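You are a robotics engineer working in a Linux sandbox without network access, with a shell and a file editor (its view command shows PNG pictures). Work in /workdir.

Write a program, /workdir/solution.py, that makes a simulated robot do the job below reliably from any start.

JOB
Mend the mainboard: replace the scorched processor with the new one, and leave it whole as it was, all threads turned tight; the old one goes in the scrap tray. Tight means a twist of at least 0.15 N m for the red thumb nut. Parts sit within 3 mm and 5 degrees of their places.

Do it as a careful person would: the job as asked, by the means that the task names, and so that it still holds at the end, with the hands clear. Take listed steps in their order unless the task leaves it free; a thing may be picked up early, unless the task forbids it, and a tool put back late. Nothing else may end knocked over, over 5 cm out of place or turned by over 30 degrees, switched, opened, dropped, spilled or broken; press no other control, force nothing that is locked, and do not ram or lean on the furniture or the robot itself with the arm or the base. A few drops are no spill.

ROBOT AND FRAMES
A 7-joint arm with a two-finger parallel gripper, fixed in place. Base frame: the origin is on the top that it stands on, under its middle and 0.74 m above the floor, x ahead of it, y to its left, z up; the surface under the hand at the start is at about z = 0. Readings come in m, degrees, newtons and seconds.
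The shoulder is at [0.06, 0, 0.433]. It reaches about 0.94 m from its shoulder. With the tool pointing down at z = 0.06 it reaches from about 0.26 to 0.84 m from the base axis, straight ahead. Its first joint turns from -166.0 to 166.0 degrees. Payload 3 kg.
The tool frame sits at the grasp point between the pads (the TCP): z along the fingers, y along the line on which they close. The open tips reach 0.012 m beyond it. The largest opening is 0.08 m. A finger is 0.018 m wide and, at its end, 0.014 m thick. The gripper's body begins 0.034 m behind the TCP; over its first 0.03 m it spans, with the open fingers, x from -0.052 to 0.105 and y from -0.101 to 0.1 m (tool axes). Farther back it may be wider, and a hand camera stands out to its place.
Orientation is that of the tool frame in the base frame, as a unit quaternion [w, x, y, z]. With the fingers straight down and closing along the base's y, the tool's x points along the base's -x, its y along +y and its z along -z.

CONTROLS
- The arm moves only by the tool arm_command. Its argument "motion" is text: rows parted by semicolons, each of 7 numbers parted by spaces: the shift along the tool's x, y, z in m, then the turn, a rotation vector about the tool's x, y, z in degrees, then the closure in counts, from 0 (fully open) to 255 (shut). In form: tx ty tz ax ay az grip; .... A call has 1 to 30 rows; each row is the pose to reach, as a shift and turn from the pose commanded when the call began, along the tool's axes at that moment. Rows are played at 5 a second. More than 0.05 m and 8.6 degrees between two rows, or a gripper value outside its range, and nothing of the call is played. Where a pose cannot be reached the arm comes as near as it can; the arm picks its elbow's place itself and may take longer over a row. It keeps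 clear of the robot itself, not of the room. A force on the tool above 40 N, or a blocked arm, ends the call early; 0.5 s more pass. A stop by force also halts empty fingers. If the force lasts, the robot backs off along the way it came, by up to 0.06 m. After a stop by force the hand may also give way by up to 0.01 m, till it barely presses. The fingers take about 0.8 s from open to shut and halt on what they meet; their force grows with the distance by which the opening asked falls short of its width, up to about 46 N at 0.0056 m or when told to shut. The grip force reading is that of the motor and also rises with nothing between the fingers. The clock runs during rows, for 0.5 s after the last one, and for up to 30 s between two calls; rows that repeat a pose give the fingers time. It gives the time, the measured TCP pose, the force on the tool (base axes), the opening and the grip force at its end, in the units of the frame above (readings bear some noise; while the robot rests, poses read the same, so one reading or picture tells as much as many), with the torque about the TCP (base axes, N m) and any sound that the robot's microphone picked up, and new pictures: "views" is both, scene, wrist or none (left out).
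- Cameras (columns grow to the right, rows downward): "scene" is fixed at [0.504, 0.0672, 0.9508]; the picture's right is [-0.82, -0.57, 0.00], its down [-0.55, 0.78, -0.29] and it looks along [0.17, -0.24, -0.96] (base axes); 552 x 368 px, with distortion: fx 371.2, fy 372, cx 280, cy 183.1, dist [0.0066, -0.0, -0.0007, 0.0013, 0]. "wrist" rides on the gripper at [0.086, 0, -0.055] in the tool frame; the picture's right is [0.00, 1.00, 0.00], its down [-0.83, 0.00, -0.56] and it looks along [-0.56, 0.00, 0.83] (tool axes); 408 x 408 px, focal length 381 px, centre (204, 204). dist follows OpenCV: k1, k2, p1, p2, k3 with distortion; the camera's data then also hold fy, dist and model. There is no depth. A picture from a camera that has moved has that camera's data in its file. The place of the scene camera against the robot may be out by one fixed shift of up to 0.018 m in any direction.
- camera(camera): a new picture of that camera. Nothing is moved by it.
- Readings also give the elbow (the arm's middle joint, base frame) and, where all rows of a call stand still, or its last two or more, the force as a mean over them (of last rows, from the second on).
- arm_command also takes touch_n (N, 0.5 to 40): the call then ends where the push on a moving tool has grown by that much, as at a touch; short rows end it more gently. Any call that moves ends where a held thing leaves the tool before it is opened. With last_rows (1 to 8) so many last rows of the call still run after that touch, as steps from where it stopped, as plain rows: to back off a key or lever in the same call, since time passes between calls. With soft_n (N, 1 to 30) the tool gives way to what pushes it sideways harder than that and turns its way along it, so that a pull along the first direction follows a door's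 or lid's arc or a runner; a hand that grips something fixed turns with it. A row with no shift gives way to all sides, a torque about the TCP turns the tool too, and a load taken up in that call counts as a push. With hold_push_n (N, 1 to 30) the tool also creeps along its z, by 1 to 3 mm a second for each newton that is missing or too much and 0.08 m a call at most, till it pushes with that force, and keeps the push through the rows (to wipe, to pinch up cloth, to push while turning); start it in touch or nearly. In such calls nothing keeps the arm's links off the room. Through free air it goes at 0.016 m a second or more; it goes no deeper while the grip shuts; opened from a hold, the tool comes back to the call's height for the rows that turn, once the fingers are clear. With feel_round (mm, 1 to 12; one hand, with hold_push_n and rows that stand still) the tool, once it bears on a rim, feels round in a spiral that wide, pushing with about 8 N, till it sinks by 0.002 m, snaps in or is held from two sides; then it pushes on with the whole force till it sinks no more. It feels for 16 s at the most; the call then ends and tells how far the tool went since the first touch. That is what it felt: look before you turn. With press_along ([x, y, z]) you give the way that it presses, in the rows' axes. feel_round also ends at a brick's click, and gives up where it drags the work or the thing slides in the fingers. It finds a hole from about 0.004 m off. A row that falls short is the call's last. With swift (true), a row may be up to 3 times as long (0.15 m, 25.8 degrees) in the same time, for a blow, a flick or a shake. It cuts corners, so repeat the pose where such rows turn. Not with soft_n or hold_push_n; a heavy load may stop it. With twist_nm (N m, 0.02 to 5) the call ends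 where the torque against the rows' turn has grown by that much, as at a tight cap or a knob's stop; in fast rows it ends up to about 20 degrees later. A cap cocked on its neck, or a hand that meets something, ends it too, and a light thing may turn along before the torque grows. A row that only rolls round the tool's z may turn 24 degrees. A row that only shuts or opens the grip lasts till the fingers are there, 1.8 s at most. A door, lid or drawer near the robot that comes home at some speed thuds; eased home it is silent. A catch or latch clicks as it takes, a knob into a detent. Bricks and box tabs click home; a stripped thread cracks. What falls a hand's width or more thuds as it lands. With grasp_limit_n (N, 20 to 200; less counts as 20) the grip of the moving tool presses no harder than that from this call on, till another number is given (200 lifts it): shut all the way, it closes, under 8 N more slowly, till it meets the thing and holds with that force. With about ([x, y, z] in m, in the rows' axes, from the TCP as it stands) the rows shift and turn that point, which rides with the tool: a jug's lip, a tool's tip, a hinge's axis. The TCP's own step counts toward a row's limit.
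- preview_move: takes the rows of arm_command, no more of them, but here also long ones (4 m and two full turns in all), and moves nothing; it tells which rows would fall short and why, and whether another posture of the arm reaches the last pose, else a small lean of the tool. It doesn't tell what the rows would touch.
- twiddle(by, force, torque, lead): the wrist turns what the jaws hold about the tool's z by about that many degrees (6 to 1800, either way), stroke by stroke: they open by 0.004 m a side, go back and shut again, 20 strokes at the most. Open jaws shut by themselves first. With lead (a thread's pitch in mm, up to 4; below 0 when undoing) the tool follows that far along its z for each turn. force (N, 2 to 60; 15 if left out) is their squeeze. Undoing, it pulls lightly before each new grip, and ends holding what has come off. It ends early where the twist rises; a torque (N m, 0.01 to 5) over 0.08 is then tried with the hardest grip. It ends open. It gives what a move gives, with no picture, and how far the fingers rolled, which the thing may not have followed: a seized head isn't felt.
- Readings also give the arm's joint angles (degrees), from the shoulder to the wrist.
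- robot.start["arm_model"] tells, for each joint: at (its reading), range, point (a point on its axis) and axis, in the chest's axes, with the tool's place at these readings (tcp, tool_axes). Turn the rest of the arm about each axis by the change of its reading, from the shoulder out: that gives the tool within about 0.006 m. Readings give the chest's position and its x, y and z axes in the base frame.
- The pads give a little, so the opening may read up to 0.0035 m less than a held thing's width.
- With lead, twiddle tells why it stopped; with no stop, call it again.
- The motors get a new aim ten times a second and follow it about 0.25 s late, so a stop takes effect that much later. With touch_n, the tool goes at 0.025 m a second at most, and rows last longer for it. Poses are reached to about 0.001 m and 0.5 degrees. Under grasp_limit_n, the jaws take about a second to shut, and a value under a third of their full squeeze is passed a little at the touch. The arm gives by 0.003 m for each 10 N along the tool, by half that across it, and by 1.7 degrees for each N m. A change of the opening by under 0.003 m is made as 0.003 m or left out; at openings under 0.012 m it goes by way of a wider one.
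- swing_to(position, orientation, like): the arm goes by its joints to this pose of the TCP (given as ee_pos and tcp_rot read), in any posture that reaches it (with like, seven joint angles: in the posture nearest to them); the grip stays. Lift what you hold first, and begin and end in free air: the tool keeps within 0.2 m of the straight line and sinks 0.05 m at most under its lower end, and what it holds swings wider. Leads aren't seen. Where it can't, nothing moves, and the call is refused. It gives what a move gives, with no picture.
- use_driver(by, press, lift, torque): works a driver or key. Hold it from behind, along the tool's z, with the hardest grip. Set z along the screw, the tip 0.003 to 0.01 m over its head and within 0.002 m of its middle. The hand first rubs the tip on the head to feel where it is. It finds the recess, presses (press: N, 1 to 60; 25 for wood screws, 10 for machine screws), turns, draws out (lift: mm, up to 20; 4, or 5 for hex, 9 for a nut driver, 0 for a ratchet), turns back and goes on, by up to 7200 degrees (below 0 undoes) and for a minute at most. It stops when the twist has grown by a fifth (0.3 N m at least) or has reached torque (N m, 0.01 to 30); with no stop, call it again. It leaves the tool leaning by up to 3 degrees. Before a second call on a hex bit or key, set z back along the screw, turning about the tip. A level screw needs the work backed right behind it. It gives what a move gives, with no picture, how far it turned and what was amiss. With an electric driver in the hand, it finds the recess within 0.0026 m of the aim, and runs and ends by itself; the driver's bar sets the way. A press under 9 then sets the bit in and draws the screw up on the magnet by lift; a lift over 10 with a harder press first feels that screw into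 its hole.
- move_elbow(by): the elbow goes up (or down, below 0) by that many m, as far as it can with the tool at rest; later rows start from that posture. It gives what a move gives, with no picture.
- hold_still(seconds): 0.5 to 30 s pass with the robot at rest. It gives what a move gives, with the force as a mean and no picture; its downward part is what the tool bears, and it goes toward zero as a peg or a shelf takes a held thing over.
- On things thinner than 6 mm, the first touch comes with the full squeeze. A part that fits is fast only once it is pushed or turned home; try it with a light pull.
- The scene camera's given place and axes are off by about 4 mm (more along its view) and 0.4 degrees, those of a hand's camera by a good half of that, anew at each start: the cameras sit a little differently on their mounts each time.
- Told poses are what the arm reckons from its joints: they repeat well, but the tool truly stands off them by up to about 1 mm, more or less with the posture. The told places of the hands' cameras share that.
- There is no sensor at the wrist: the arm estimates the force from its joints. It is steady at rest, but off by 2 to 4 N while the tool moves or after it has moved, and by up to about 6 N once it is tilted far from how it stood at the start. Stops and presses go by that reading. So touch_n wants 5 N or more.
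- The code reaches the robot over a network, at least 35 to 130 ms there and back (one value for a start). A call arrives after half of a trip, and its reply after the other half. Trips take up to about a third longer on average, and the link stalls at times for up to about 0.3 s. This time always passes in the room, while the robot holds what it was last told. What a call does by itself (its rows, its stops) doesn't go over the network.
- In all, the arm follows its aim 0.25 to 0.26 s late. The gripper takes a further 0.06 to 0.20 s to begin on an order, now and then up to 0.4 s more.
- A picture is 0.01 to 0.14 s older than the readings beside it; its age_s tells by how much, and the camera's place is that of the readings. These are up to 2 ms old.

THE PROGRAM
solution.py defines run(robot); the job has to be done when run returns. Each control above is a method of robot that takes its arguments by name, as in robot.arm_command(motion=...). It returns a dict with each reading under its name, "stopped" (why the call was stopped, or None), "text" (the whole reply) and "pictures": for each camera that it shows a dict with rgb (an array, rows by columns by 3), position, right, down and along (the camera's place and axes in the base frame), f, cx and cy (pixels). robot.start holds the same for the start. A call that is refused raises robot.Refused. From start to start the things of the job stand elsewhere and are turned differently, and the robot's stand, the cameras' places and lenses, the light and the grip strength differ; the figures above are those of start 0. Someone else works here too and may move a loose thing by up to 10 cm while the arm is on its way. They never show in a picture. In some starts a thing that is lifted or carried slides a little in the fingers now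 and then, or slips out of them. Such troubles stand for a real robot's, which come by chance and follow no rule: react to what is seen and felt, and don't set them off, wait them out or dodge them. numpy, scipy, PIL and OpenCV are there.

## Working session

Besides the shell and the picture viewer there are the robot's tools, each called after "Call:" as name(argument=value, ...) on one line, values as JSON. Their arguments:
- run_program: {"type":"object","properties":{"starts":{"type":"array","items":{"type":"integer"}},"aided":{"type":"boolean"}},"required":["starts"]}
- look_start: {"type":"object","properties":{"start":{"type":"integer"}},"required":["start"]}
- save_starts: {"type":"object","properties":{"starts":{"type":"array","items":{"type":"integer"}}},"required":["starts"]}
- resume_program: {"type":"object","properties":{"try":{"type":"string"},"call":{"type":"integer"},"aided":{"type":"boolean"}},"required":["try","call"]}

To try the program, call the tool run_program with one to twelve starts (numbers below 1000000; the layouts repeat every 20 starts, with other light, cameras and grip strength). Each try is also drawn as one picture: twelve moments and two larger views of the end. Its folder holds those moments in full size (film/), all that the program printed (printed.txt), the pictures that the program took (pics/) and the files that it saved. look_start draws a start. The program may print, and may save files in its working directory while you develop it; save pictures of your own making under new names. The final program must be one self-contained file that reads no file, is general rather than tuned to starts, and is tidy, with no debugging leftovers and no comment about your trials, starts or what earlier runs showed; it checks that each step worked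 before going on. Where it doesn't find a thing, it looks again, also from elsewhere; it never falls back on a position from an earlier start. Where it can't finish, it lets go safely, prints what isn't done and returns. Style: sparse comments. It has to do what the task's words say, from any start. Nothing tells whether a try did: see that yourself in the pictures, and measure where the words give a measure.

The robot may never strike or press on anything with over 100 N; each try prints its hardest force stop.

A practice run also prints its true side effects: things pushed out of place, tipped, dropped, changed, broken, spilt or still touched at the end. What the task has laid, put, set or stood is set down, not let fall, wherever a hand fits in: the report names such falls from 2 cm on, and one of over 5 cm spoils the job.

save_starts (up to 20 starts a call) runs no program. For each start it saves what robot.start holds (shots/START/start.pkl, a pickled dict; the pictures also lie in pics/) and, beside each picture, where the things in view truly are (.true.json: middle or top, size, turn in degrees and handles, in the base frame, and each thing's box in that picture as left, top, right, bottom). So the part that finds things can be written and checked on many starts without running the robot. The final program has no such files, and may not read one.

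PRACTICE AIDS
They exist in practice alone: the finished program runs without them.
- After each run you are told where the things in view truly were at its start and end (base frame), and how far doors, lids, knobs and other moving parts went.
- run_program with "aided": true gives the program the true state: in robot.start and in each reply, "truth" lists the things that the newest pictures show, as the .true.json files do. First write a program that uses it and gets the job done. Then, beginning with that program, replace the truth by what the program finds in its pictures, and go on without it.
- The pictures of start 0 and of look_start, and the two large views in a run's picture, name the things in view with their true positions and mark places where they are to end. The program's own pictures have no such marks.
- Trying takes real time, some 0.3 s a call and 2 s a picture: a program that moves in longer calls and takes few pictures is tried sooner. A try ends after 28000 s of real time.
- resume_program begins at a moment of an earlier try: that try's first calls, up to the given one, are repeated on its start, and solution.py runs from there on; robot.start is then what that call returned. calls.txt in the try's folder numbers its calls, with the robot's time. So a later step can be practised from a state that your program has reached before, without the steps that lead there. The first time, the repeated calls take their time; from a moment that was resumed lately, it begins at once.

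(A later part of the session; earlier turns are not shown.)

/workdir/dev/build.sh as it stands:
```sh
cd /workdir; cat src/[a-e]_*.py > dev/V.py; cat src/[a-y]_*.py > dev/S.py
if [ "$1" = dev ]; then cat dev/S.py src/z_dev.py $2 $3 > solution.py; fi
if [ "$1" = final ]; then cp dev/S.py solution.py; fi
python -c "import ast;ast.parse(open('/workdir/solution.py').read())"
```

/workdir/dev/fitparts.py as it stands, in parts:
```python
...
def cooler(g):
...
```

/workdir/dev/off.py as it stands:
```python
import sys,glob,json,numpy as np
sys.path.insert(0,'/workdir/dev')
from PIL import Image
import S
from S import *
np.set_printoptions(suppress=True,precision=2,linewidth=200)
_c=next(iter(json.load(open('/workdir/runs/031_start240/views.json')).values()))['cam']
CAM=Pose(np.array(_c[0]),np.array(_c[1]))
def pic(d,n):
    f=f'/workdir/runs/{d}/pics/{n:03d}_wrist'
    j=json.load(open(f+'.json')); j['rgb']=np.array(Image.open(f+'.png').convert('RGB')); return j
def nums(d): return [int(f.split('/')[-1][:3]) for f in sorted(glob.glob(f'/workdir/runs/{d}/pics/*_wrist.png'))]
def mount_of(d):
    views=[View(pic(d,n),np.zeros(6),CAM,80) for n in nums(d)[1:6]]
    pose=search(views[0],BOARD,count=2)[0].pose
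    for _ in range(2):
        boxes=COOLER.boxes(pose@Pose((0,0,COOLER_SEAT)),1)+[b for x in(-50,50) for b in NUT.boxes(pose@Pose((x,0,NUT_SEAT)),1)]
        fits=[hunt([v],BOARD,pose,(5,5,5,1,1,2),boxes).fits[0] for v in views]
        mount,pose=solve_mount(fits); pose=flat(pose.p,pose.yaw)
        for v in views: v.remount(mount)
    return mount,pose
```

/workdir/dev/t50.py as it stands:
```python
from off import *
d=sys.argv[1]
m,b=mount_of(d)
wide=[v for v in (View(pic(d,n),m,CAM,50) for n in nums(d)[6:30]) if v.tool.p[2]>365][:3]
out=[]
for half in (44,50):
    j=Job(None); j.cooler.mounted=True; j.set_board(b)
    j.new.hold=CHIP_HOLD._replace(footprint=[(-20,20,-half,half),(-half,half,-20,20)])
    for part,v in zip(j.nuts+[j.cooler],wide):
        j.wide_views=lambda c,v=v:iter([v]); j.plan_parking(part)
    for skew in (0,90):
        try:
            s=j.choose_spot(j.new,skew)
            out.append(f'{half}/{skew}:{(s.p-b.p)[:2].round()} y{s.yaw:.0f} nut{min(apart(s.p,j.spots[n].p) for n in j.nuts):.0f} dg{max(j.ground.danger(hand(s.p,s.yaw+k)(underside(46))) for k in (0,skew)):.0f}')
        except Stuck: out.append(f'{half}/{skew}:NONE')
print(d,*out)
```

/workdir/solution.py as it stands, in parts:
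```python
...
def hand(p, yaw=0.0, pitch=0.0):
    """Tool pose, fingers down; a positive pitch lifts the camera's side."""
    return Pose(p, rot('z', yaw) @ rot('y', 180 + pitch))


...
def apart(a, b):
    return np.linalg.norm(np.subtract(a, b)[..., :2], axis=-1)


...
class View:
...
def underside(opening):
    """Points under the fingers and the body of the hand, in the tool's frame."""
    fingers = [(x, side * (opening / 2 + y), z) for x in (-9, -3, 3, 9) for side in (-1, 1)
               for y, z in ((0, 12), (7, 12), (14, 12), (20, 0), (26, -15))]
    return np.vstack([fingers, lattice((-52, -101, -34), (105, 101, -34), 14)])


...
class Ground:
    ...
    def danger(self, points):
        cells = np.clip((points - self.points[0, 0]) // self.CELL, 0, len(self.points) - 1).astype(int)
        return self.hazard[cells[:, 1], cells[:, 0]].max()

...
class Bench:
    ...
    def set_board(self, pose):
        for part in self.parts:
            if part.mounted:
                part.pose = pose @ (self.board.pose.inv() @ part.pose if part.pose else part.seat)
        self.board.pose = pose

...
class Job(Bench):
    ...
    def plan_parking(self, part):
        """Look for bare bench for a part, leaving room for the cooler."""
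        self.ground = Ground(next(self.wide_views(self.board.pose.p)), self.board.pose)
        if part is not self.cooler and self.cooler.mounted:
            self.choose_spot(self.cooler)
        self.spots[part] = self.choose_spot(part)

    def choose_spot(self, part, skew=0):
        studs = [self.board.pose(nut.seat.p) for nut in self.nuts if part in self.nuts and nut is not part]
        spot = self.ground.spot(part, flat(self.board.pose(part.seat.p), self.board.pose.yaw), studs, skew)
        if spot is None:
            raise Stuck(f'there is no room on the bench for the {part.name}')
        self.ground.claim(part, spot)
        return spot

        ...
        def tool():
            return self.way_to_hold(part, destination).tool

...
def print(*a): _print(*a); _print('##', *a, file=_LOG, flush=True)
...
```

```bash
cd /workdir/dev; sed -i 's/nums(d)\[6:22\]) if v.tool.p\[2\]>365\]/nums(d)[6:30]) if v.tool.p[2]>365][:3]/' t50.py; cat > t52.py <<'E'
from off import *
d=sys.argv[1]
m,b=mount_of(d)
V=[View(pic(d,n),m,CAM,50) for n in nums(d)[6:34]]
wide=[v for v in V if v.tool.p[2]>365][:3]
real=[(v.tool.p-b.p)[:2].round().tolist() for v in V if v.tool.p[2]<80 and apart(v.tool.p,b.p)>80][:3]
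j=Job(None); j.cooler.mounted=True; j.set_board(b)
j.wide_views=lambda c:iter([wide[2]]); j.plan_parking(j.cooler)
out=[]
for skew in (0,90):
    try:
        s=j.choose_spot(j.new,skew); q=(s.p-b.p)[:2]
        out.append(f'{skew}:{q.round()} gap{min(np.linalg.norm(q-r) for r in real[:2]):.0f} dg{max(j.ground.danger(hand(s.p,s.yaw+k)(underside(46))) for k in (0,skew)):.0f}')
    except Stuck: out.append('NONE')
print(d,real,'cooler',(j.spots[j.cooler].p-b.p)[:2].round(),*out)
E
ls -d ../runs/047_* ../runs/034_start32[4-9] ../runs/034_start33[01] | xargs -n1 basename | xargs -P 6 -n1 python t52.py; cd ..; sh dev/build.sh final; awk 'length>120' solution.py; diff dev/final_047.py solution.py
```

```text
034_start328 [[-16.0, -122.0], [121.0, 36.0], [131.0, -87.0]] cooler [132. -87.] 0:[ 15. 138.] gap147 dg2 90:[ 15. 138.] gap147 dg6
034_start326 [[-48.0, -124.0], [125.0, 35.0], [138.0, -82.0]] cooler [132. -90.] 0:[  21. -117.] gap69 dg0 90:[-102.  126.] gap245 dg18
034_start327 [[-51.0, -122.0], [47.0, -122.0], [134.0, -78.0]] cooler [132. -87.] 0:[132.  24.] gap169 dg0 90:[129.  21.] gap165 dg11
034_start325 [[-1.0, -122.0], [71.0, -101.0], [134.0, 83.0]] cooler [132.  78.] 0:[ -60. -120.] gap59 dg1 90:[ -93. -111.] gap93 dg42
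034_start324 [[-51.0, -123.0], [48.0, -123.0], [132.0, -87.0]] cooler [132. -87.] 0:[135.  63.] gap205 dg0 90:[129.  21.] gap165 dg11
034_start329 [[52.0, -121.0], [-15.0, -121.0], [131.0, 91.0]] cooler [129.  96.] 0:[ 21. 132.] gap255 dg0 90:[ -93. -111.] gap79 dg42
034_start330 [[146.0, 77.0], [23.0, -121.0], [137.0, -82.0]] cooler [129. -87.] 0:[123.  24.] gap58 dg0 90:[126.  27.] gap54 dg10
034_start331 [[-51.0, -122.0], [113.0, 85.0], [8.0, 140.0]] cooler [  6. 150.] 0:[-126.   63.] gap200 dg17 90:[-102.  -93.] gap59 dg50
047_start353 [[-33.0, -122.0], [69.0, -105.0], [130.0, 78.0]] cooler [129.  81.] 0:[-102.  120.] gap252 dg3 90:[-93. 207.] gap334 dg20
047_start352 [[19.0, -123.0], [94.0, -103.0], [134.0, -27.0]] cooler [135. -27.] 0:[ -63. -126.] gap82 dg6 90:[ -96. -108.] gap116 dg42
047_start354 [[-40.0, 121.0], [127.0, 26.0], [136.0, -87.0]] cooler [132. -90.] 0:[  24. -120.] gap179 dg0 90:[-81. 186.] gap77 dg15
047_start355 [[4.0, -123.0], [73.0, -102.0], [131.0, 48.0]] cooler [132.  48.] 0:[ -57. -123.] gap61 dg3 90:[-114.  201.] gap345 dg27
047_start356 [[-6.0, -122.0], [61.0, -109.0], [135.0, 17.0]] cooler [135.  18.] 0:[ -66. -117.] gap60 dg7 90:[-99. -99.] gap96 dg47
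047_start357 [[18.0, -121.0], [-49.0, -121.0], [123.0, 70.0]] cooler [123.  69.] 0:[-111.  114.] gap243 dg18 90:[-102.  105.] gap232 dg48
047_start358 [[-51.0, -121.0], [35.0, -121.0], [123.0, 72.0]] cooler [123.  72.] 0:[-111.  207.] gap333 dg20 90:[-111.  207.] gap333 dg24
047_start359 [[-49.0, -123.0], [-1.0, 220.0], [-128.0, -15.0]] cooler [-93. -99.] 0:[ 21. 126.] gap97 dg3 90:[ 21. 126.] gap97 dg39
047_start360 [[15.0, 122.0], [69.0, -104.0], [131.0, 79.0]] cooler [129.  75.] 0:[   0. -117.] gap70 dg0 90:[  9. 192.] gap70 dg16
047_start361 [[17.0, 135.0], [133.0, 59.0], [135.0, -81.0]] cooler [126. -99.] 0:[   0. -120.] gap223 dg0 90:[ 15. 201.] gap66 dg19
047_start362 [[-51.0, -122.0], [67.0, -103.0], [132.0, 80.0]] cooler [132.  78.] 0:[ 15. 135.] gap244 dg1 90:[ 21. 132.] gap239 dg7
047_start363 [[-49.0, -123.0], [127.0, 24.0], [131.0, -89.0]] cooler [132. -87.] 0:[  24. -120.] gap73 dg0 90:[  27. -120.] gap76 dg24
1388c1388
<         for shift in (0, 0, 0.7, -0.7, 1.4, -1.4):
---
>         for shift in [(0, 0, 0)] + sorted(product((0, -0.9, 0.9), (0, -0.9, 0.9), (0,)), key=np.linalg.norm):
1392,1393c1392
<             tool = self.board.pose @ seat @ self.grip.inv()
<             tool = tool.shifted(rot('z', tool.yaw) @ (shift, 0, 0))
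---
>             tool = (self.board.pose @ seat @ self.grip.inv()).shifted(shift)
1513c1512
<         """Turn a nut on; tell whether the wrist felt the full twist in two strokes."""
---
>         """Turn a nut on till it has given way in two strokes or borne the full twist in two; tell if it bore it."""
1519,1524c1518,1521
<         firm = 0
<         for _ in range(6):
<             firm += self.arm.wring(NUT_HOLD.opening - 7) >= TIGHT
<             if firm == 2:
<                 return True
<         return False
---
>         firm = []
>         while max(firm.count(True), firm.count(False)) < 2:
>             firm.append(self.arm.wring(NUT_HOLD.opening - 7) >= TIGHT)
>         return firm[-1]
1527,1529c1524,1525
<         """Take the nuts in turn till each has been found tight twice."""
<         found = dict.fromkeys(self.nuts, 0)
<         for nut in self.nuts * 6:
---
>         """Take the nuts in turn, the higher one first, till each has been found tight twice."""
>         for nut in self.nuts:
1531a1528,1529
>         found = dict.fromkeys(self.nuts, 0)
>         for nut in sorted(self.nuts, key=self.gauge, reverse=True) * 20:
```

```bash
cd /workdir; cp solution.py dev/final_052.py; rm -rf src_v12; cp -r src src_v12; grep -c "DEV ONLY" solution.py; grep -n "open(" solution.py; python -m pyflakes solution.py 2>/dev/null | head
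```

```text
0
```

Call:
run_program(starts=[364,365,366,367,368,369,370,371,372,373,374,375])

```text
start 364: the program ran to its end; ended at 1406 s after 430 calls; force stops 0; side effects: none; picture: runs/052_start364/film.png
truly, at the start (base frame, m): processor middle [0.675, -0.085, 0.018], turned 180.0 degrees; finned cooler middle [0.58, -0.253, 0.04], turned -180.0 degrees; red thumb nut middle [0.63, -0.253, 0.051], turned -180.0 degrees; red thumb nut middle [0.53, -0.253, 0.051], turned -180.0 degrees; scrap tray top [0.51, -0.09, 0.004], turned 78.0 degrees; dimmer cover middle [0.247, -0.345, 0.041], turned 180.0 degrees; leaflet middle [0.015, -0.539, 0.133], turned 180.0 degrees; orange relay middle [0.185, -0.227, 0.014], turned 180.0 degrees; cross screwdriver middle [0.015, -0.4, 0.015], turned -180.0 degrees; leaflet middle [0.61, -0.539, 0.133], turned 180.0 degrees; ring choke middle [0.25, -0.175, 0.007], turned -180.0 degrees; cartridge fuse middle [0.32, -0.163, 0.011], turned -180.0 degrees; triac module middle [0.185, -0.175, 0.017], turned 180.0 degrees; fuse rest middle [0.32, -0.14, 0.005], turned 180.0 degrees; cartridge fuse middle [0.32, -0.119, 0.011], turned -180.0 degrees; ring choke middle [0.25, -0.115, 0.007], turned -180.0 degrees
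truly, at the end (base frame, m): finned cooler middle [0.579, -0.251, 0.04], turned 179.0 degrees; red thumb nut middle [0.629, -0.253, 0.051], turned -13.0 degrees; red thumb nut middle [0.529, -0.251, 0.05], turned -41.0 degrees; mainboard middle [0.579, -0.244, 0.02], turned 179.0 degrees; scrap tray middle [0.51, -0.093, 0.011], turned 78.0 degrees; chip stand middle [0.675, -0.085, 0.008], turned -180.0 degrees; orange fuse carton middle [0.785, -0.25, 0.009], turned -90.0 degrees; leaflet middle [0.61, -0.539, 0.133], turned 180.0 degrees; white triac carton middle [0.785, -0.12, 0.009], turned -90.0 degrees; blue mailer right inner wall middle [0.879, -0.159, 0.002], turned to 0.0 degrees (shut 90.0, open 0.0); dimmer cover middle [0.247, -0.345, 0.041], turned 180.0 degrees; blue mailer right wall top middle [0.912, -0.159, 0.002], turned to 0.0 degrees (shut 90.0, open 0.0)
truly, parts that move: blue mailer right inner wall turns from 90 (shut) to 0 (open) degrees: 0 at the start, 0 to 0 on the way, 0 at the end; blue mailer right wall top turns from 90 (shut) to 0 (open) degrees: 0 at the start, 0 to 0 on the way, 0 at the end; blue mailer right back ear turns from 90 (shut) to 0 (open) degrees: 0 at the start, 0 to 0 on the way, 0 at the end; blue mailer right outer wall turns from 90 (shut) to 0 (open) degrees: -0 at the start, -0 to -0 on the way, -0 at the end; blue mailer right lid wing turns from 90 (shut) to 0 (open) degrees: 0 at the start, 0 to 0 on the way, 0 at the end; blue mailer right front ear turns from 90 (shut) to 0 (open) degrees: -0 at the start, -0 to -0 on the way, -0 at the end
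Done: find the mainboard
Done: take off the first nut
Done: take off the second nut
Done: lift off the cooler
Mishap: the part slipped out of the fingers
Done: put the scorched processor in the scrap tray
Done: seat the new processor
Done: put the cooler back
Done: screw on the first nut
Done: screw on the second nut
Done: tighten both nuts
Done: look the work over

start 365: the program ran to its end; ended at 1315 s after 417 calls; force stops 0; side effects: none; picture: runs/052_start365/film.png
truly, at the start (base frame, m): processor middle [0.725, -0.085, 0.018], turned 180.0 degrees; finned cooler middle [0.63, -0.253, 0.04], turned -180.0 degrees; red thumb nut middle [0.68, -0.253, 0.051], turned -180.0 degrees; red thumb nut middle [0.58, -0.253, 0.051], turned -180.0 degrees; scrap tray top [0.578, -0.079, 0.004], turned -179.0 degrees; dimmer cover middle [0.297, -0.345, 0.041], turned 180.0 degrees; cartridge fuse middle [0.37, -0.163, 0.011], turned -180.0 degrees; fuse rest middle [0.37, -0.14, 0.005], turned 180.0 degrees; ring choke middle [0.3, -0.175, 0.007], turned -180.0 degrees; cartridge fuse middle [0.37, -0.119, 0.011], turned -180.0 degrees; orange relay middle [0.235, -0.227, 0.014], turned 180.0 degrees; triac module middle [0.235, -0.175, 0.017], turned 180.0 degrees; ring choke middle [0.3, -0.115, 0.007], turned -180.0 degrees; triac module middle [0.235, -0.115, 0.017], turned 180.0 degrees; mainboard middle [0.63, -0.245, 0.02], turned -180.0 degrees; scrap tray middle [0.578, -0.079, 0.011], turned -179.0 degrees
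truly, at the end (base frame, m): finned cooler middle [0.628, -0.254, 0.04], turned 177.0 degrees; red thumb nut middle [0.678, -0.256, 0.05], turned -18.0 degrees; red thumb nut middle [0.578, -0.252, 0.05], turned -4.0 degrees; scorched processor middle [0.578, -0.078, 0.007], turned 1.0 degrees; scrap tray top [0.581, -0.079, 0.004], turned -179.0 degrees; mainboard middle [0.628, -0.246, 0.02], turned 178.0 degrees; scrap tray middle [0.581, -0.079, 0.011], turned -179.0 degrees; chip stand middle [0.725, -0.085, 0.008], turned -180.0 degrees; orange fuse carton middle [0.835, -0.25, 0.009], turned -90.0 degrees; leaflet middle [0.66, -0.539, 0.133], turned 180.0 degrees; white triac carton middle [0.835, -0.12, 0.009], turned -90.0 degrees; cartridge fuse middle [0.37, -0.163, 0.011], turned -180.0 degrees; fuse rest middle [0.37, -0.14, 0.005], turned 180.0 degrees; cartridge fuse middle [0.37, -0.119, 0.011], turned -180.0 degrees; blue mailer right inner wall middle [0.929, -0.159, 0.002], turned to 0.0 degrees (shut 90.0, open 0.0); ring choke middle [0.3, -0.175, 0.007], turned -180.0 degrees
truly, parts that move: blue mailer right inner wall turns from 90 (shut) to 0 (open) degrees: 0 at the start, 0 to 0 on the way, 0 at the end; blue mailer right wall top turns from 90 (shut) to 0 (open) degrees: 0 at the start, 0 to 0 on the way, 0 at the end; blue mailer right lid wing turns from 90 (shut) to 0 (open) degrees: 0 at the start, 0 to 0 on the way, 0 at the end; blue mailer right back ear turns from 90 (shut) to 0 (open) degrees: 0 at the start, 0 to 0 on the way, 0 at the end; blue mailer right outer wall turns from 90 (shut) to 0 (open) degrees: -0 at the start, -0 to -0 on the way, -0 at the end; blue mailer right front ear turns from 90 (shut) to 0 (open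) degrees: -0 at the start, -0 to -0 on the way, -0 at the end
Done: find the mainboard
Done: take off the first nut
Done: take off the second nut
Done: lift off the cooler
Done: put the scorched processor in the scrap tray
Done: seat the new processor
Done: put the cooler back
Done: screw on the first nut
Mishap: the part slipped out of the fingers
Done: screw on the second nut
Done: tighten both nuts
Done: look the work over

start 366: the program ran to its end; ended at 1387 s after 439 calls; force stops 0; side effects: none; picture: runs/052_start366/film.png
truly, at the start (base frame, m): processor middle [0.625, -0.085, 0.018], turned 180.0 degrees; finned cooler middle [0.53, -0.253, 0.04], turned -180.0 degrees; red thumb nut middle [0.58, -0.253, 0.051], turned -180.0 degrees; red thumb nut middle [0.48, -0.253, 0.051], turned -180.0 degrees; scrap tray top [0.518, -0.076, 0.004], turned -14.0 degrees; scrap tray middle [0.518, -0.076, 0.011], turned -14.0 degrees; chip stand middle [0.625, -0.085, 0.008], turned 180.0 degrees; white triac carton middle [0.735, -0.12, 0.009], turned -90.0 degrees; mainboard middle [0.53, -0.245, 0.02], turned -180.0 degrees; cartridge fuse middle [0.27, -0.119, 0.011], turned -180.0 degrees; fuse rest middle [0.27, -0.14, 0.005], turned 180.0 degrees; blue mailer right inner wall middle [0.829, -0.159, 0.002], turned to 0.0 degrees (shut 90.0, open 0.0); orange fuse carton middle [0.735, -0.25, 0.009], turned -90.0 degrees; cartridge fuse middle [0.27, -0.163, 0.011], turned -180.0 degrees
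truly, at the end (base frame, m): finned cooler middle [0.531, -0.258, 0.04], turned 174.0 degrees; red thumb nut middle [0.581, -0.262, 0.051], turned -11.0 degrees; red thumb nut middle [0.482, -0.252, 0.05], turned -49.0 degrees; scorched processor middle [0.518, -0.076, 0.007], turned -14.0 degrees; scrap tray top [0.519, -0.076, 0.004], turned -14.0 degrees; mainboard middle [0.532, -0.249, 0.02], turned 174.0 degrees; scrap tray middle [0.519, -0.076, 0.011], turned -14.0 degrees; chip stand middle [0.625, -0.085, 0.008], turned 180.0 degrees; orange fuse carton middle [0.735, -0.25, 0.009], turned -90.0 degrees; leaflet middle [0.56, -0.539, 0.133], turned 180.0 degrees; white triac carton middle [0.735, -0.12, 0.009], turned -90.0 degrees; cartridge fuse middle [0.27, -0.163, 0.011], turned -180.0 degrees; fuse rest middle [0.27, -0.14, 0.005], turned 180.0 degrees; cartridge fuse middle [0.27, -0.119, 0.011], turned -180.0 degrees; blue mailer right inner wall middle [0.829, -0.159, 0.002], turned to 0.0 degrees (shut 90.0, open 0.0); ring choke middle [0.2, -0.175, 0.007], turned -180.0 degrees
truly, parts that move: blue mailer right inner wall turns from 90 (shut) to 0 (open) degrees: 0 at the start, 0 to 0 on the way, 0 at the end; blue mailer right wall top turns from 90 (shut) to 0 (open) degrees: 0 at the start, 0 to 0 on the way, 0 at the end; blue mailer right lid wing turns from 90 (shut) to 0 (open) degrees: 0 at the start, 0 to 0 on the way, 0 at the end; blue mailer right back ear turns from 90 (shut) to 0 (open) degrees: 0 at the start, 0 to 0 on the way, 0 at the end; blue mailer right outer wall turns from 90 (shut) to 0 (open) degrees: -0 at the start, -0 to -0 on the way, -0 at the end; blue mailer right front ear turns from 90 (shut) to 0 (open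) degrees: -0 at the start, -0 to -0 on the way, -0 at the end; blue mailer lid turns from 90 (shut) to 0 (open) degrees: -0 at the start, -0 to -0 on the way, -0 at the end; blue mailer tuck flap turns from 90 (shut) to 0 (open) degrees: -0 at the start, -0 to -0 on the way, -0 at the end
Done: find the mainboard
Done: take off the first nut
Done: take off the second nut
Done: lift off the cooler
Done: put the scorched processor in the scrap tray
Done: seat the new processor
Done: put the cooler back
Done: screw on the first nut
Done: screw on the second nut
Done: tighten both nuts
Done: look the work over

start 367: the program ran to its end; ended at 1280 s after 371 calls; force stops 0; side effects: none; picture: runs/052_start367/film.png
truly, at the start (base frame, m): processor middle [0.675, -0.085, 0.018], turned 180.0 degrees; finned cooler middle [0.58, -0.253, 0.04], turned -180.0 degrees; red thumb nut middle [0.63, -0.253, 0.051], turned -180.0 degrees; red thumb nut middle [0.53, -0.253, 0.051], turned -180.0 degrees; scrap tray top [0.566, -0.08, 0.004], turned -173.0 degrees; dimmer cover middle [0.247, -0.345, 0.041], turned 180.0 degrees; orange relay middle [0.185, -0.227, 0.014], turned 180.0 degrees; triac module middle [0.185, -0.175, 0.017], turned 180.0 degrees; ring choke middle [0.25, -0.175, 0.007], turned -180.0 degrees; cartridge fuse middle [0.32, -0.163, 0.011], turned -180.0 degrees; leaflet middle [0.015, -0.539, 0.133], turned 180.0 degrees; cross screwdriver middle [0.015, -0.4, 0.015], turned -180.0 degrees; fuse rest middle [0.32, -0.14, 0.005], turned 180.0 degrees; triac module middle [0.185, -0.115, 0.017], turned 180.0 degrees; cartridge fuse middle [0.32, -0.119, 0.011], turned -180.0 degrees; ring choke middle [0.25,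 -0.115, 0.007], turned -180.0 degrees
truly, at the end (base frame, m): finned cooler middle [0.58, -0.256, 0.04], turned 178.0 degrees; red thumb nut middle [0.63, -0.256, 0.05], turned -46.0 degrees; red thumb nut middle [0.53, -0.254, 0.05], turned -1.0 degrees; scorched processor middle [0.566, -0.081, 0.007], turned -174.0 degrees; scrap tray top [0.567, -0.08, 0.004], turned -173.0 degrees; mainboard middle [0.58, -0.247, 0.02], turned 178.0 degrees; scrap tray middle [0.567, -0.08, 0.011], turned -173.0 degrees; chip stand middle [0.675, -0.085, 0.008], turned 180.0 degrees; orange fuse carton middle [0.785, -0.25, 0.009], turned -90.0 degrees; leaflet middle [0.61, -0.539, 0.133], turned 180.0 degrees; white triac carton middle [0.785, -0.12, 0.009], turned -90.0 degrees; cartridge fuse middle [0.32, -0.163, 0.011], turned -180.0 degrees; fuse rest middle [0.32, -0.14, 0.005], turned 180.0 degrees; cartridge fuse middle [0.32, -0.119, 0.011], turned -180.0 degrees; blue mailer right inner wall middle [0.879, -0.159, 0.002], turned to 0.0 degrees (shut 90.0, open 0.0); dimmer cover middle [0.247, -0.345, 0.041], turned 180.0 degrees
truly, parts that move: blue mailer right inner wall turns from 90 (shut) to 0 (open) degrees: 0 at the start, 0 to 0 on the way, 0 at the end; blue mailer right wall top turns from 90 (shut) to 0 (open) degrees: 0 at the start, 0 to 0 on the way, 0 at the end; blue mailer right back ear turns from 90 (shut) to 0 (open) degrees: 0 at the start, 0 to 0 on the way, 0 at the end; blue mailer right lid wing turns from 90 (shut) to 0 (open) degrees: 0 at the start, 0 to 0 on the way, 0 at the end; blue mailer right outer wall turns from 90 (shut) to 0 (open) degrees: -0 at the start, -0 to -0 on the way, -0 at the end; blue mailer right front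 ear turns from 90 (shut) to 0 (open) degrees: -0 at the start, -0 to -0 on the way, -0 at the end
Done: find the mainboard
Done: take off the first nut
Done: take off the second nut
Done: lift off the cooler
Done: put the scorched processor in the scrap tray
Done: seat the new processor
Done: put the cooler back
Done: screw on the first nut
Done: screw on the second nut
Done: tighten both nuts
Done: look the work over

start 368: the program ran to its end; ended at 1194 s after 349 calls; force stops 0; side effects: none; picture: runs/052_start368/film.png
truly, at the start (base frame, m): processor middle [0.625, -0.135, 0.018], turned 180.0 degrees; finned cooler middle [0.53, -0.303, 0.04], turned -180.0 degrees; red thumb nut middle [0.58, -0.303, 0.051], turned -180.0 degrees; red thumb nut middle [0.48, -0.303, 0.051], turned -180.0 degrees; scrap tray top [0.44, -0.144, 0.004], turned 2.0 degrees; scrap tray middle [0.44, -0.144, 0.011], turned 2.0 degrees; chip stand middle [0.625, -0.135, 0.008], turned 180.0 degrees; cartridge fuse middle [0.27, -0.169, 0.011], turned -180.0 degrees; fuse rest middle [0.27, -0.19, 0.005], turned 180.0 degrees; cartridge fuse middle [0.27, -0.213, 0.011], turned -180.0 degrees; ring choke middle [0.2, -0.165, 0.007], turned -180.0 degrees; mainboard middle [0.53, -0.295, 0.02], turned -180.0 degrees
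truly, at the end (base frame, m): finned cooler middle [0.529, -0.3, 0.04], turned 179.0 degrees; red thumb nut middle [0.579, -0.302, 0.051], turned -41.0 degrees; red thumb nut middle [0.479, -0.298, 0.05], turned -20.0 degrees; mainboard middle [0.529, -0.292, 0.02], turned 178.0 degrees; chip stand middle [0.625, -0.135, 0.008], turned -180.0 degrees; orange fuse carton middle [0.735, -0.3, 0.009], turned -90.0 degrees; leaflet middle [0.558, -0.591, 0.133], turned -180.0 degrees; white triac carton middle [0.735, -0.17, 0.009], turned -90.0 degrees; blue mailer right inner wall middle [0.829, -0.209, 0.002], turned to 0.0 degrees (shut 90.0, open 0.0); dimmer cover middle [0.197, -0.395, 0.041], turned 180.0 degrees; blue mailer right wall top middle [0.862, -0.209, 0.002], turned to 0.0 degrees (shut 90.0, open 0.0)
truly, parts that move: blue mailer right inner wall turns from 90 (shut) to 0 (open) degrees: 0 at the start, 0 to 0 on the way, 0 at the end; blue mailer right wall top turns from 90 (shut) to 0 (open) degrees: 0 at the start, 0 to 0 on the way, 0 at the end; blue mailer right outer wall turns from 90 (shut) to 0 (open) degrees: -0 at the start, -0 to -0 on the way, -0 at the end; blue mailer right back ear turns from 90 (shut) to 0 (open) degrees: 0 at the start, 0 to 0 on the way, 0 at the end; blue mailer right lid wing turns from 90 (shut) to 0 (open) degrees: 0 at the start, 0 to 0 on the way, 0 at the end; blue mailer right front ear turns from 90 (shut) to 0 (open) degrees: -0 at the start, -0 to -0 on the way, -0 at the end
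Done: find the mainboard
Done: take off the first nut
Done: take off the second nut
Done: lift off the cooler
Done: put the scorched processor in the scrap tray
Done: seat the new processor
Done: put the cooler back
Done: screw on the first nut
Done: screw on the second nut
Done: tighten both nuts
Done: look the work over

start 369: the program ran to its end; ended at 1330 s after 367 calls; force stops 0; side effects: none; picture: runs/052_start369/film.png
truly, at the start (base frame, m): processor middle [0.725, -0.085, 0.018], turned 180.0 degrees; finned cooler middle [0.63, -0.253, 0.04], turned -180.0 degrees; red thumb nut middle [0.68, -0.253, 0.051], turned -180.0 degrees; red thumb nut middle [0.58, -0.253, 0.051], turned -180.0 degrees; scorched processor middle [0.63, -0.253, 0.024], turned 180.0 degrees; scrap tray top [0.567, -0.075, 0.004], turned -126.0 degrees; dimmer cover middle [0.297, -0.345, 0.041], turned 180.0 degrees; orange relay middle [0.235, -0.227, 0.014], turned 180.0 degrees; leaflet middle [0.065, -0.539, 0.133], turned 180.0 degrees; ring choke middle [0.3, -0.175, 0.007], turned -180.0 degrees; triac module middle [0.235, -0.175, 0.017], turned 180.0 degrees; cross screwdriver middle [0.065, -0.4, 0.015], turned -180.0 degrees; cartridge fuse middle [0.37, -0.163, 0.011], turned -180.0 degrees; screw rack middle [0.065, -0.347, 0.006], turned 180.0 degrees; fuse rest middle [0.37, -0.14, 0.005], turned 180.0 degrees; cartridge fuse middle [0.37, -0.119, 0.011], turned -180.0 degrees
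truly, at the end (base frame, m): finned cooler middle [0.63, -0.256, 0.04], turned 179.0 degrees; red thumb nut middle [0.679, -0.257, 0.051], turned -9.0 degrees; red thumb nut middle [0.579, -0.255, 0.05], turned -50.0 degrees; scorched processor middle [0.568, -0.075, 0.007], turned -126.0 degrees; scrap tray top [0.568, -0.075, 0.004], turned -126.0 degrees; mainboard middle [0.629, -0.248, 0.02], turned 179.0 degrees; scrap tray middle [0.568, -0.075, 0.011], turned -126.0 degrees; chip stand middle [0.725, -0.085, 0.008], turned 180.0 degrees; orange fuse carton middle [0.835, -0.25, 0.009], turned -90.0 degrees; leaflet middle [0.66, -0.539, 0.133], turned 180.0 degrees; white triac carton middle [0.835, -0.12, 0.009], turned -90.0 degrees; cartridge fuse middle [0.37, -0.163, 0.011], turned -180.0 degrees; fuse rest middle [0.37, -0.14, 0.005], turned 180.0 degrees; cartridge fuse middle [0.37, -0.119, 0.011], turned -180.0 degrees; dimmer cover middle [0.297, -0.345, 0.041], turned 180.0 degrees; blue mailer right inner wall middle [0.929, -0.159, 0.002], turned to 0.0 degrees (shut 90.0, open 0.0)
truly, parts that move: blue mailer right inner wall turns from 90 (shut) to 0 (open) degrees: 0 at the start, 0 to 0 on the way, 0 at the end; blue mailer right wall top turns from 90 (shut) to 0 (open) degrees: 0 at the start, 0 to 0 on the way, 0 at the end; blue mailer right lid wing turns from 90 (shut) to 0 (open) degrees: 0 at the start, 0 to 0 on the way, 0 at the end; blue mailer right back ear turns from 90 (shut) to 0 (open) degrees: 0 at the start, 0 to 0 on the way, 0 at the end; blue mailer right outer wall turns from 90 (shut) to 0 (open) degrees: -0 at the start, -0 to -0 on the way, -0 at the end; blue mailer right front ear turns from 90 (shut) to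 0 (open) degrees: -0 at the start, -0 to -0 on the way, -0 at the end
Done: find the mainboard
Done: take off the first nut
Done: take off the second nut
Done: lift off the cooler
Done: put the scorched processor in the scrap tray
Done: seat the new processor
Done: put the cooler back
Done: screw on the first nut
Done: screw on the second nut
Done: tighten both nuts
Done: look the work over

start 370: the program ran to its end; ended at 1247 s after 376 calls; force stops 0; side effects: none; picture: runs/052_start370/film.png
truly, at the start (base frame, m): processor middle [0.575, -0.085, 0.018], turned 180.0 degrees; finned cooler middle [0.48, -0.253, 0.04], turned -180.0 degrees; red thumb nut middle [0.53, -0.253, 0.051], turned -180.0 degrees; red thumb nut middle [0.43, -0.253, 0.051], turned -180.0 degrees; scrap tray top [0.416, -0.091, 0.004], turned -125.0 degrees; dimmer cover middle [0.147, -0.345, 0.041], turned 180.0 degrees; orange relay middle [0.085, -0.227, 0.014], turned 180.0 degrees; leaflet middle [0.51, -0.539, 0.133], turned 180.0 degrees; cartridge fuse middle [0.22, -0.163, 0.011], turned -180.0 degrees; ring choke middle [0.15, -0.175, 0.007], turned -180.0 degrees; triac module middle [0.085, -0.175, 0.017], turned 180.0 degrees; leaflet middle [-0.085, -0.539, 0.133], turned 180.0 degrees; fuse rest middle [0.22, -0.14, 0.005], turned 180.0 degrees; cartridge fuse middle [0.22, -0.119, 0.011], turned -180.0 degrees; mainboard middle [0.48, -0.245, 0.02], turned -180.0 degrees; cross screwdriver middle [-0.085, -0.4, 0.015], turned -180.0 degrees
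truly, at the end (base frame, m): finned cooler middle [0.48, -0.257, 0.04], turned 179.0 degrees; red thumb nut middle [0.529, -0.257, 0.051], turned 11.0 degrees; red thumb nut middle [0.43, -0.256, 0.05], turned -38.0 degrees; scorched processor middle [0.416, -0.093, 0.007], turned 55.0 degrees; scrap tray top [0.415, -0.092, 0.004], turned -125.0 degrees; mainboard middle [0.48, -0.248, 0.02], turned 179.0 degrees; scrap tray middle [0.415, -0.092, 0.011], turned -125.0 degrees; chip stand middle [0.575, -0.085, 0.008], turned 180.0 degrees; orange fuse carton middle [0.685, -0.25, 0.009], turned -90.0 degrees; leaflet middle [0.51, -0.539, 0.133], turned 180.0 degrees; white triac carton middle [0.685, -0.12, 0.009], turned -90.0 degrees; cartridge fuse middle [0.22, -0.163, 0.011], turned -180.0 degrees; fuse rest middle [0.22, -0.14, 0.005], turned 180.0 degrees; cartridge fuse middle [0.22, -0.119, 0.011], turned -180.0 degrees; blue mailer right inner wall middle [0.779, -0.159, 0.002], turned to 0.0 degrees (shut 90.0, open 0.0); dimmer cover middle [0.147, -0.345, 0.041], turned 180.0 degrees
truly, parts that move: blue mailer right inner wall turns from 90 (shut) to 0 (open) degrees: 0 at the start, 0 to 0 on the way, 0 at the end; blue mailer right wall top turns from 90 (shut) to 0 (open) degrees: 0 at the start, 0 to 0 on the way, 0 at the end; blue mailer right outer wall turns from 90 (shut) to 0 (open) degrees: -0 at the start, -0 to -0 on the way, -0 at the end; blue mailer right back ear turns from 90 (shut) to 0 (open) degrees: 0 at the start, 0 to 0 on the way, 0 at the end; blue mailer right front ear turns from 90 (shut) to 0 (open) degrees: -0 at the start, -0 to -0 on the way, -0 at the end; blue mailer right lid wing turns from 90 (shut) to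 0 (open) degrees: 0 at the start, 0 to 0 on the way, 0 at the end
Done: find the mainboard
Done: take off the first nut
Done: take off the second nut
Done: lift off the cooler
Mishap: the part slipped out of the fingers
Done: put the scorched processor in the scrap tray
Done: seat the new processor
Done: put the cooler back
Done: screw on the first nut
Done: screw on the second nut
Done: tighten both nuts
Done: look the work over

start 371: the program ran to its end; ended at 1278 s after 351 calls; force stops 0; side effects: none; picture: runs/052_start371/film.png
truly, at the start (base frame, m): processor middle [0.725, -0.185, 0.018], turned 180.0 degrees; finned cooler middle [0.63, -0.353, 0.04], turned -180.0 degrees; red thumb nut middle [0.68, -0.353, 0.051], turned -180.0 degrees; red thumb nut middle [0.58, -0.353, 0.051], turned -180.0 degrees; scorched processor middle [0.63, -0.353, 0.024], turned 180.0 degrees; scrap tray top [0.523, -0.178, 0.004], turned 167.0 degrees; dimmer cover middle [0.297, -0.445, 0.041], turned 180.0 degrees; orange relay middle [0.235, -0.327, 0.014], turned 180.0 degrees; triac module middle [0.235, -0.275, 0.017], turned 180.0 degrees; ring choke middle [0.3, -0.275, 0.007], turned -180.0 degrees; cartridge fuse middle [0.37, -0.263, 0.011], turned -180.0 degrees; ring choke middle [0.3, -0.215, 0.007], turned -180.0 degrees; fuse rest middle [0.37, -0.24, 0.005], turned 180.0 degrees; leaflet middle [0.065, -0.639, 0.133], turned 180.0 degrees; cartridge fuse middle [0.37, -0.219, 0.011], turned -180.0 degrees
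truly, at the end (base frame, m): finned cooler middle [0.63, -0.352, 0.04], turned 179.0 degrees; red thumb nut middle [0.679, -0.353, 0.051], turned 151.0 degrees; red thumb nut middle [0.579, -0.351, 0.05], turned -66.0 degrees; mainboard middle [0.629, -0.344, 0.02], turned 179.0 degrees; chip stand middle [0.725, -0.185, 0.008], turned -180.0 degrees; scrap tray middle [0.521, -0.177, 0.011], turned 167.0 degrees; leaflet middle [0.66, -0.639, 0.133], turned 180.0 degrees; white triac carton middle [0.835, -0.22, 0.009], turned -90.0 degrees; blue mailer right inner wall middle [0.929, -0.259, 0.002], turned to 0.0 degrees (shut 90.0, open 0.0); dimmer cover middle [0.297, -0.445, 0.041], turned 180.0 degrees; blue mailer right wall top middle [0.962, -0.259, 0.002], turned to 0.0 degrees (shut 90.0, open 0.0)
truly, parts that move: blue mailer right inner wall turns from 90 (shut) to 0 (open) degrees: 0 at the start, 0 to 0 on the way, 0 at the end; blue mailer right wall top turns from 90 (shut) to 0 (open) degrees: 0 at the start, 0 to 0 on the way, 0 at the end; blue mailer right back ear turns from 90 (shut) to 0 (open) degrees: 0 at the start, 0 to 0 on the way, 0 at the end; blue mailer right outer wall turns from 90 (shut) to 0 (open) degrees: -0 at the start, -0 to -0 on the way, -0 at the end; blue mailer right front ear turns from 90 (shut) to 0 (open) degrees: -0 at the start, -0 to -0 on the way, -0 at the end; blue mailer right lid wing turns from 90 (shut) to 0 (open) degrees: 0 at the start, 0 to 0 on the way, 0 at the end
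Done: find the mainboard
Done: take off the first nut
Done: take off the second nut
Done: lift off the cooler
Done: put the scorched processor in the scrap tray
Done: seat the new processor
Done: put the cooler back
Done: screw on the first nut
Done: screw on the second nut
Done: tighten both nuts
Done: look the work over

start 372: the program ran to its end; ended at 1286 s after 372 calls; force stops 0; side effects: none; picture: runs/052_start372/film.png
truly, at the start (base frame, m): processor middle [0.675, -0.135, 0.018], turned 180.0 degrees; finned cooler middle [0.58, -0.303, 0.04], turned -180.0 degrees; red thumb nut middle [0.63, -0.303, 0.051], turned -180.0 degrees; red thumb nut middle [0.53, -0.303, 0.051], turned -180.0 degrees; scrap tray top [0.545, -0.142, 0.004], turned -165.0 degrees; dimmer cover middle [0.247, -0.395, 0.041], turned 180.0 degrees; orange relay middle [0.185, -0.277, 0.014], turned 180.0 degrees; leaflet middle [0.015, -0.589, 0.133], turned 180.0 degrees; cross screwdriver middle [0.015, -0.45, 0.015], turned -180.0 degrees; triac module middle [0.185, -0.225, 0.017], turned 180.0 degrees; ring choke middle [0.25, -0.225, 0.007], turned -180.0 degrees; screw rack middle [0.015, -0.397, 0.006], turned 180.0 degrees; cartridge fuse middle [0.32, -0.213, 0.011], turned -180.0 degrees; fuse rest middle [0.32, -0.19, 0.005], turned 180.0 degrees; triac module middle [0.185, -0.165, 0.017], turned 180.0 degrees; ring choke middle [0.25, -0.165, 0.007], turned -180.0 degrees
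truly, at the end (base frame, m): finned cooler middle [0.579, -0.302, 0.04], turned 180.0 degrees; red thumb nut middle [0.629, -0.302, 0.05], turned -52.0 degrees; red thumb nut middle [0.529, -0.301, 0.05], turned -6.0 degrees; scorched processor middle [0.544, -0.143, 0.007], turned 15.0 degrees; scrap tray top [0.544, -0.142, 0.004], turned -165.0 degrees; mainboard middle [0.579, -0.294, 0.02], turned 179.0 degrees; scrap tray middle [0.544, -0.142, 0.011], turned -165.0 degrees; chip stand middle [0.675, -0.135, 0.008], turned -180.0 degrees; orange fuse carton middle [0.785, -0.3, 0.009], turned -90.0 degrees; leaflet middle [0.61, -0.589, 0.133], turned 180.0 degrees; white triac carton middle [0.785, -0.17, 0.009], turned -90.0 degrees; cartridge fuse middle [0.32, -0.213, 0.011], turned -180.0 degrees; fuse rest middle [0.32, -0.19, 0.005], turned 180.0 degrees; cartridge fuse middle [0.32, -0.169, 0.011], turned -180.0 degrees; blue mailer right inner wall middle [0.879, -0.209, 0.002], turned to 0.0 degrees (shut 90.0, open 0.0); dimmer cover middle [0.247, -0.395, 0.041], turned 180.0 degrees
truly, parts that move: blue mailer right inner wall turns from 90 (shut) to 0 (open) degrees: 0 at the start, 0 to 0 on the way, 0 at the end; blue mailer right wall top turns from 90 (shut) to 0 (open) degrees: 0 at the start, 0 to 0 on the way, 0 at the end; blue mailer right back ear turns from 90 (shut) to 0 (open) degrees: 0 at the start, 0 to 0 on the way, 0 at the end; blue mailer right outer wall turns from 90 (shut) to 0 (open) degrees: -0 at the start, -0 to -0 on the way, -0 at the end; blue mailer right lid wing turns from 90 (shut) to 0 (open) degrees: 0 at the start, 0 to 0 on the way, 0 at the end; blue mailer right front ear turns from 90 (shut) to 0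 (open) degrees: -0 at the start, -0 to -0 on the way, -0 at the end
Done: find the mainboard
Done: take off the first nut
Done: take off the second nut
Done: lift off the cooler
Mishap: the part slipped out of the fingers
Done: put the scorched processor in the scrap tray
Done: seat the new processor
Done: put the cooler back
Done: screw on the first nut
Done: screw on the second nut
Done: tighten both nuts
Done: look the work over

start 373: the program ran to its end; ended at 1207 s after 353 calls; force stops 0; side effects: none; picture: runs/052_start373/film.png
truly, at the start (base frame, m): processor middle [0.725, -0.085, 0.018], turned 180.0 degrees; finned cooler middle [0.63, -0.253, 0.04], turned -180.0 degrees; red thumb nut middle [0.68, -0.253, 0.051], turned -180.0 degrees; red thumb nut middle [0.58, -0.253, 0.051], turned -180.0 degrees; scrap tray top [0.617, -0.084, 0.004], turned 53.0 degrees; scrap tray middle [0.617, -0.084, 0.011], turned 53.0 degrees; ring choke middle [0.3, -0.115, 0.007], turned 180.0 degrees; mainboard middle [0.63, -0.245, 0.02], turned 180.0 degrees; triac module middle [0.235, -0.115, 0.017], turned 180.0 degrees; chip stand middle [0.725, -0.085, 0.008], turned 180.0 degrees; dimmer cover middle [0.297, -0.345, 0.041], turned 180.0 degrees; white triac carton middle [0.835, -0.12, 0.009], turned -90.0 degrees
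truly, at the end (base frame, m): finned cooler middle [0.629, -0.252, 0.04], turned 180.0 degrees; red thumb nut middle [0.678, -0.252, 0.05], turned -60.0 degrees; red thumb nut middle [0.578, -0.251, 0.051], turned 1.0 degrees; scorched processor middle [0.618, -0.085, 0.007], turned -127.0 degrees; scrap tray top [0.618, -0.084, 0.004], turned 54.0 degrees; mainboard middle [0.628, -0.243, 0.02], turned 180.0 degrees; scrap tray middle [0.618, -0.084, 0.011], turned 54.0 degrees; chip stand middle [0.725, -0.085, 0.008], turned 180.0 degrees; orange fuse carton middle [0.835, -0.25, 0.009], turned -90.0 degrees; leaflet middle [0.66, -0.539, 0.133], turned 180.0 degrees; white triac carton middle [0.835, -0.12, 0.009], turned -90.0 degrees; cartridge fuse middle [0.37, -0.163, 0.011], turned -180.0 degrees; fuse rest middle [0.37, -0.14, 0.005], turned 180.0 degrees; cartridge fuse middle [0.37, -0.119, 0.011], turned -180.0 degrees; blue mailer right inner wall middle [0.929, -0.159, 0.002], turned to 0.0 degrees (shut 90.0, open 0.0); dimmer cover middle [0.297, -0.345, 0.041], turned 180.0 degrees
truly, parts that move: blue mailer right inner wall turns from 90 (shut) to 0 (open) degrees: 0 at the start, 0 to 0 on the way, 0 at the end; blue mailer right lid wing turns from 90 (shut) to 0 (open) degrees: 0 at the start, 0 to 0 on the way, 0 at the end; blue mailer right wall top turns from 90 (shut) to 0 (open) degrees: 0 at the start, 0 to 0 on the way, 0 at the end; blue mailer right back ear turns from 90 (shut) to 0 (open) degrees: 0 at the start, 0 to 0 on the way, 0 at the end; blue mailer right outer wall turns from 90 (shut) to 0 (open) degrees: -0 at the start, -0 to -0 on the way, -0 at the end; blue mailer right front ear turns from 90 (shut) to 0 (open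) degrees: -0 at the start, -0 to -0 on the way, -0 at the end
Done: find the mainboard
Done: take off the first nut
Done: take off the second nut
Done: lift off the cooler
Done: put the scorched processor in the scrap tray
Done: seat the new processor
Done: put the cooler back
Done: screw on the first nut
Done: screw on the second nut
Done: tighten both nuts
Done: look the work over

start 374: the program ran to its end; ended at 1314 s after 357 calls; force stops 0; side effects: none; picture: runs/052_start374/film.png
truly, at the start (base frame, m): processor middle [0.625, -0.085, 0.018], turned 180.0 degrees; finned cooler middle [0.53, -0.253, 0.04], turned -180.0 degrees; red thumb nut middle [0.58, -0.253, 0.051], turned -180.0 degrees; red thumb nut middle [0.48, -0.253, 0.051], turned -180.0 degrees; scrap tray top [0.371, -0.26, 0.004], turned -21.0 degrees; dimmer cover middle [0.197, -0.345, 0.041], turned 180.0 degrees; orange relay middle [0.135, -0.227, 0.014], turned 180.0 degrees; triac module middle [0.135, -0.175, 0.017], turned 180.0 degrees; ring choke middle [0.2, -0.175, 0.007], turned -180.0 degrees; scrap tray middle [0.371, -0.26, 0.011], turned -21.0 degrees; cartridge fuse middle [0.27, -0.163, 0.011], turned -180.0 degrees; cross screwdriver middle [-0.035, -0.4, 0.015], turned -180.0 degrees; leaflet middle [-0.035, -0.539, 0.133], turned 180.0 degrees; screw rack middle [-0.035, -0.347, 0.006], turned 180.0 degrees; fuse rest middle [0.27, -0.14, 0.005], turned 180.0 degrees; triac module middle [0.135, -0.115, 0.017], turned 180.0 degrees
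truly, at the end (base frame, m): finned cooler middle [0.528, -0.255, 0.04], turned 179.0 degrees; red thumb nut middle [0.578, -0.255, 0.051], turned 12.0 degrees; red thumb nut middle [0.478, -0.253, 0.05], turned -44.0 degrees; scorched processor middle [0.37, -0.258, 0.007], turned -21.0 degrees; scrap tray top [0.37, -0.259, 0.004], turned -21.0 degrees; mainboard middle [0.529, -0.246, 0.02], turned 178.0 degrees; scrap tray middle [0.37, -0.259, 0.011], turned -21.0 degrees; chip stand middle [0.625, -0.085, 0.008], turned 180.0 degrees; orange fuse carton middle [0.735, -0.25, 0.009], turned -90.0 degrees; leaflet middle [0.56, -0.539, 0.133], turned 180.0 degrees; white triac carton middle [0.735, -0.12, 0.009], turned -90.0 degrees; fuse rest middle [0.27, -0.14, 0.005], turned 180.0 degrees; cartridge fuse middle [0.27, -0.119, 0.011], turned -180.0 degrees; blue mailer right inner wall middle [0.829, -0.159, 0.002], turned to 0.0 degrees (shut 90.0, open 0.0); dimmer cover middle [0.197, -0.345, 0.041], turned 180.0 degrees; blue mailer right wall top middle [0.862, -0.159, 0.002], turned to 0.0 degrees (shut 90.0, open 0.0)
truly, parts that move: blue mailer right inner wall turns from 90 (shut) to 0 (open) degrees: 0 at the start, 0 to 0 on the way, 0 at the end; blue mailer right wall top turns from 90 (shut) to 0 (open) degrees: 0 at the start, 0 to 0 on the way, 0 at the end; blue mailer right back ear turns from 90 (shut) to 0 (open) degrees: 0 at the start, 0 to 0 on the way, 0 at the end; blue mailer right outer wall turns from 90 (shut) to 0 (open) degrees: -0 at the start, -0 to -0 on the way, -0 at the end; blue mailer right lid wing turns from 90 (shut) to 0 (open) degrees: 0 at the start, 0 to 0 on the way, 0 at the end; blue mailer right front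 ear turns from 90 (shut) to 0 (open) degrees: -0 at the start, -0 to -0 on the way, -0 at the end; blue mailer lid turns from 90 (shut) to 0 (open) degrees: -0 at the start, -0 to -0 on the way, -0 at the end
Done: find the mainboard
Done: take off the first nut
Done: take off the second nut
Done: lift off the cooler
Done: put the scorched processor in the scrap tray
Done: seat the new processor
Done: put the cooler back
Done: screw on the first nut
Done: screw on the second nut
Done: tighten both nuts
Done: look the work over

start 375: the program ran to its end; ended at 1176 s after 340 calls; force stops 0; side effects: none; picture: runs/052_start375/film.png
truly, at the start (base frame, m): processor middle [0.725, -0.085, 0.018], turned 180.0 degrees; finned cooler middle [0.63, -0.253, 0.04], turned -180.0 degrees; red thumb nut middle [0.68, -0.253, 0.051], turned -180.0 degrees; red thumb nut middle [0.58, -0.253, 0.051], turned -180.0 degrees; scrap tray top [0.621, -0.087, 0.004], turned -174.0 degrees; cartridge fuse middle [0.37, -0.119, 0.011], turned -180.0 degrees; scrap tray middle [0.621, -0.087, 0.011], turned -174.0 degrees; fuse rest middle [0.37, -0.14, 0.005], turned 180.0 degrees; ring choke middle [0.3, -0.115, 0.007], turned -180.0 degrees; cartridge fuse middle [0.37, -0.163, 0.011], turned -180.0 degrees
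truly, at the end (base frame, m): finned cooler middle [0.629, -0.252, 0.04], turned 180.0 degrees; red thumb nut middle [0.679, -0.253, 0.051], turned -20.0 degrees; red thumb nut middle [0.579, -0.252, 0.05], turned -65.0 degrees; scorched processor middle [0.622, -0.086, 0.007], turned -174.0 degrees; scrap tray top [0.62, -0.087, 0.004], turned -173.0 degrees; mainboard middle [0.629, -0.245, 0.02], turned 180.0 degrees; scrap tray middle [0.62, -0.087, 0.011], turned -173.0 degrees; chip stand middle [0.725, -0.085, 0.008], turned 180.0 degrees; orange fuse carton middle [0.835, -0.25, 0.009], turned -90.0 degrees; leaflet middle [0.66, -0.539, 0.133], turned 180.0 degrees; white triac carton middle [0.835, -0.12, 0.009], turned -90.0 degrees; cartridge fuse middle [0.37, -0.163, 0.011], turned -180.0 degrees; fuse rest middle [0.37, -0.14, 0.005], turned 180.0 degrees; cartridge fuse middle [0.37, -0.119, 0.011], turned -180.0 degrees; blue mailer right inner wall middle [0.929, -0.159, 0.002], turned to 0.0 degrees (shut 90.0, open 0.0); ring choke middle [0.3, -0.175, 0.007], turned -180.0 degrees
truly, parts that move: blue mailer right inner wall turns from 90 (shut) to 0 (open) degrees: 0 at the start, 0 to 0 on the way, 0 at the end; blue mailer right lid wing turns from 90 (shut) to 0 (open) degrees: 0 at the start, 0 to 0 on the way, 0 at the end; blue mailer right wall top turns from 90 (shut) to 0 (open) degrees: 0 at the start, 0 to 0 on the way, 0 at the end; blue mailer right back ear turns from 90 (shut) to 0 (open) degrees: 0 at the start, 0 to 0 on the way, 0 at the end; blue mailer right outer wall turns from 90 (shut) to 0 (open) degrees: -0 at the start, -0 to -0 on the way, -0 at the end; blue mailer right front ear turns from 90 (shut) to 0 (open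) degrees: -0 at the start, -0 to -0 on the way, -0 at the end
Done: find the mainboard
Done: take off the first nut
Done: take off the second nut
Done: lift off the cooler
Done: put the scorched processor in the scrap tray
Done: seat the new processor
Done: put the cooler back
Done: screw on the first nut
Done: screw on the second nut
Done: tighten both nuts
Done: look the work over
```

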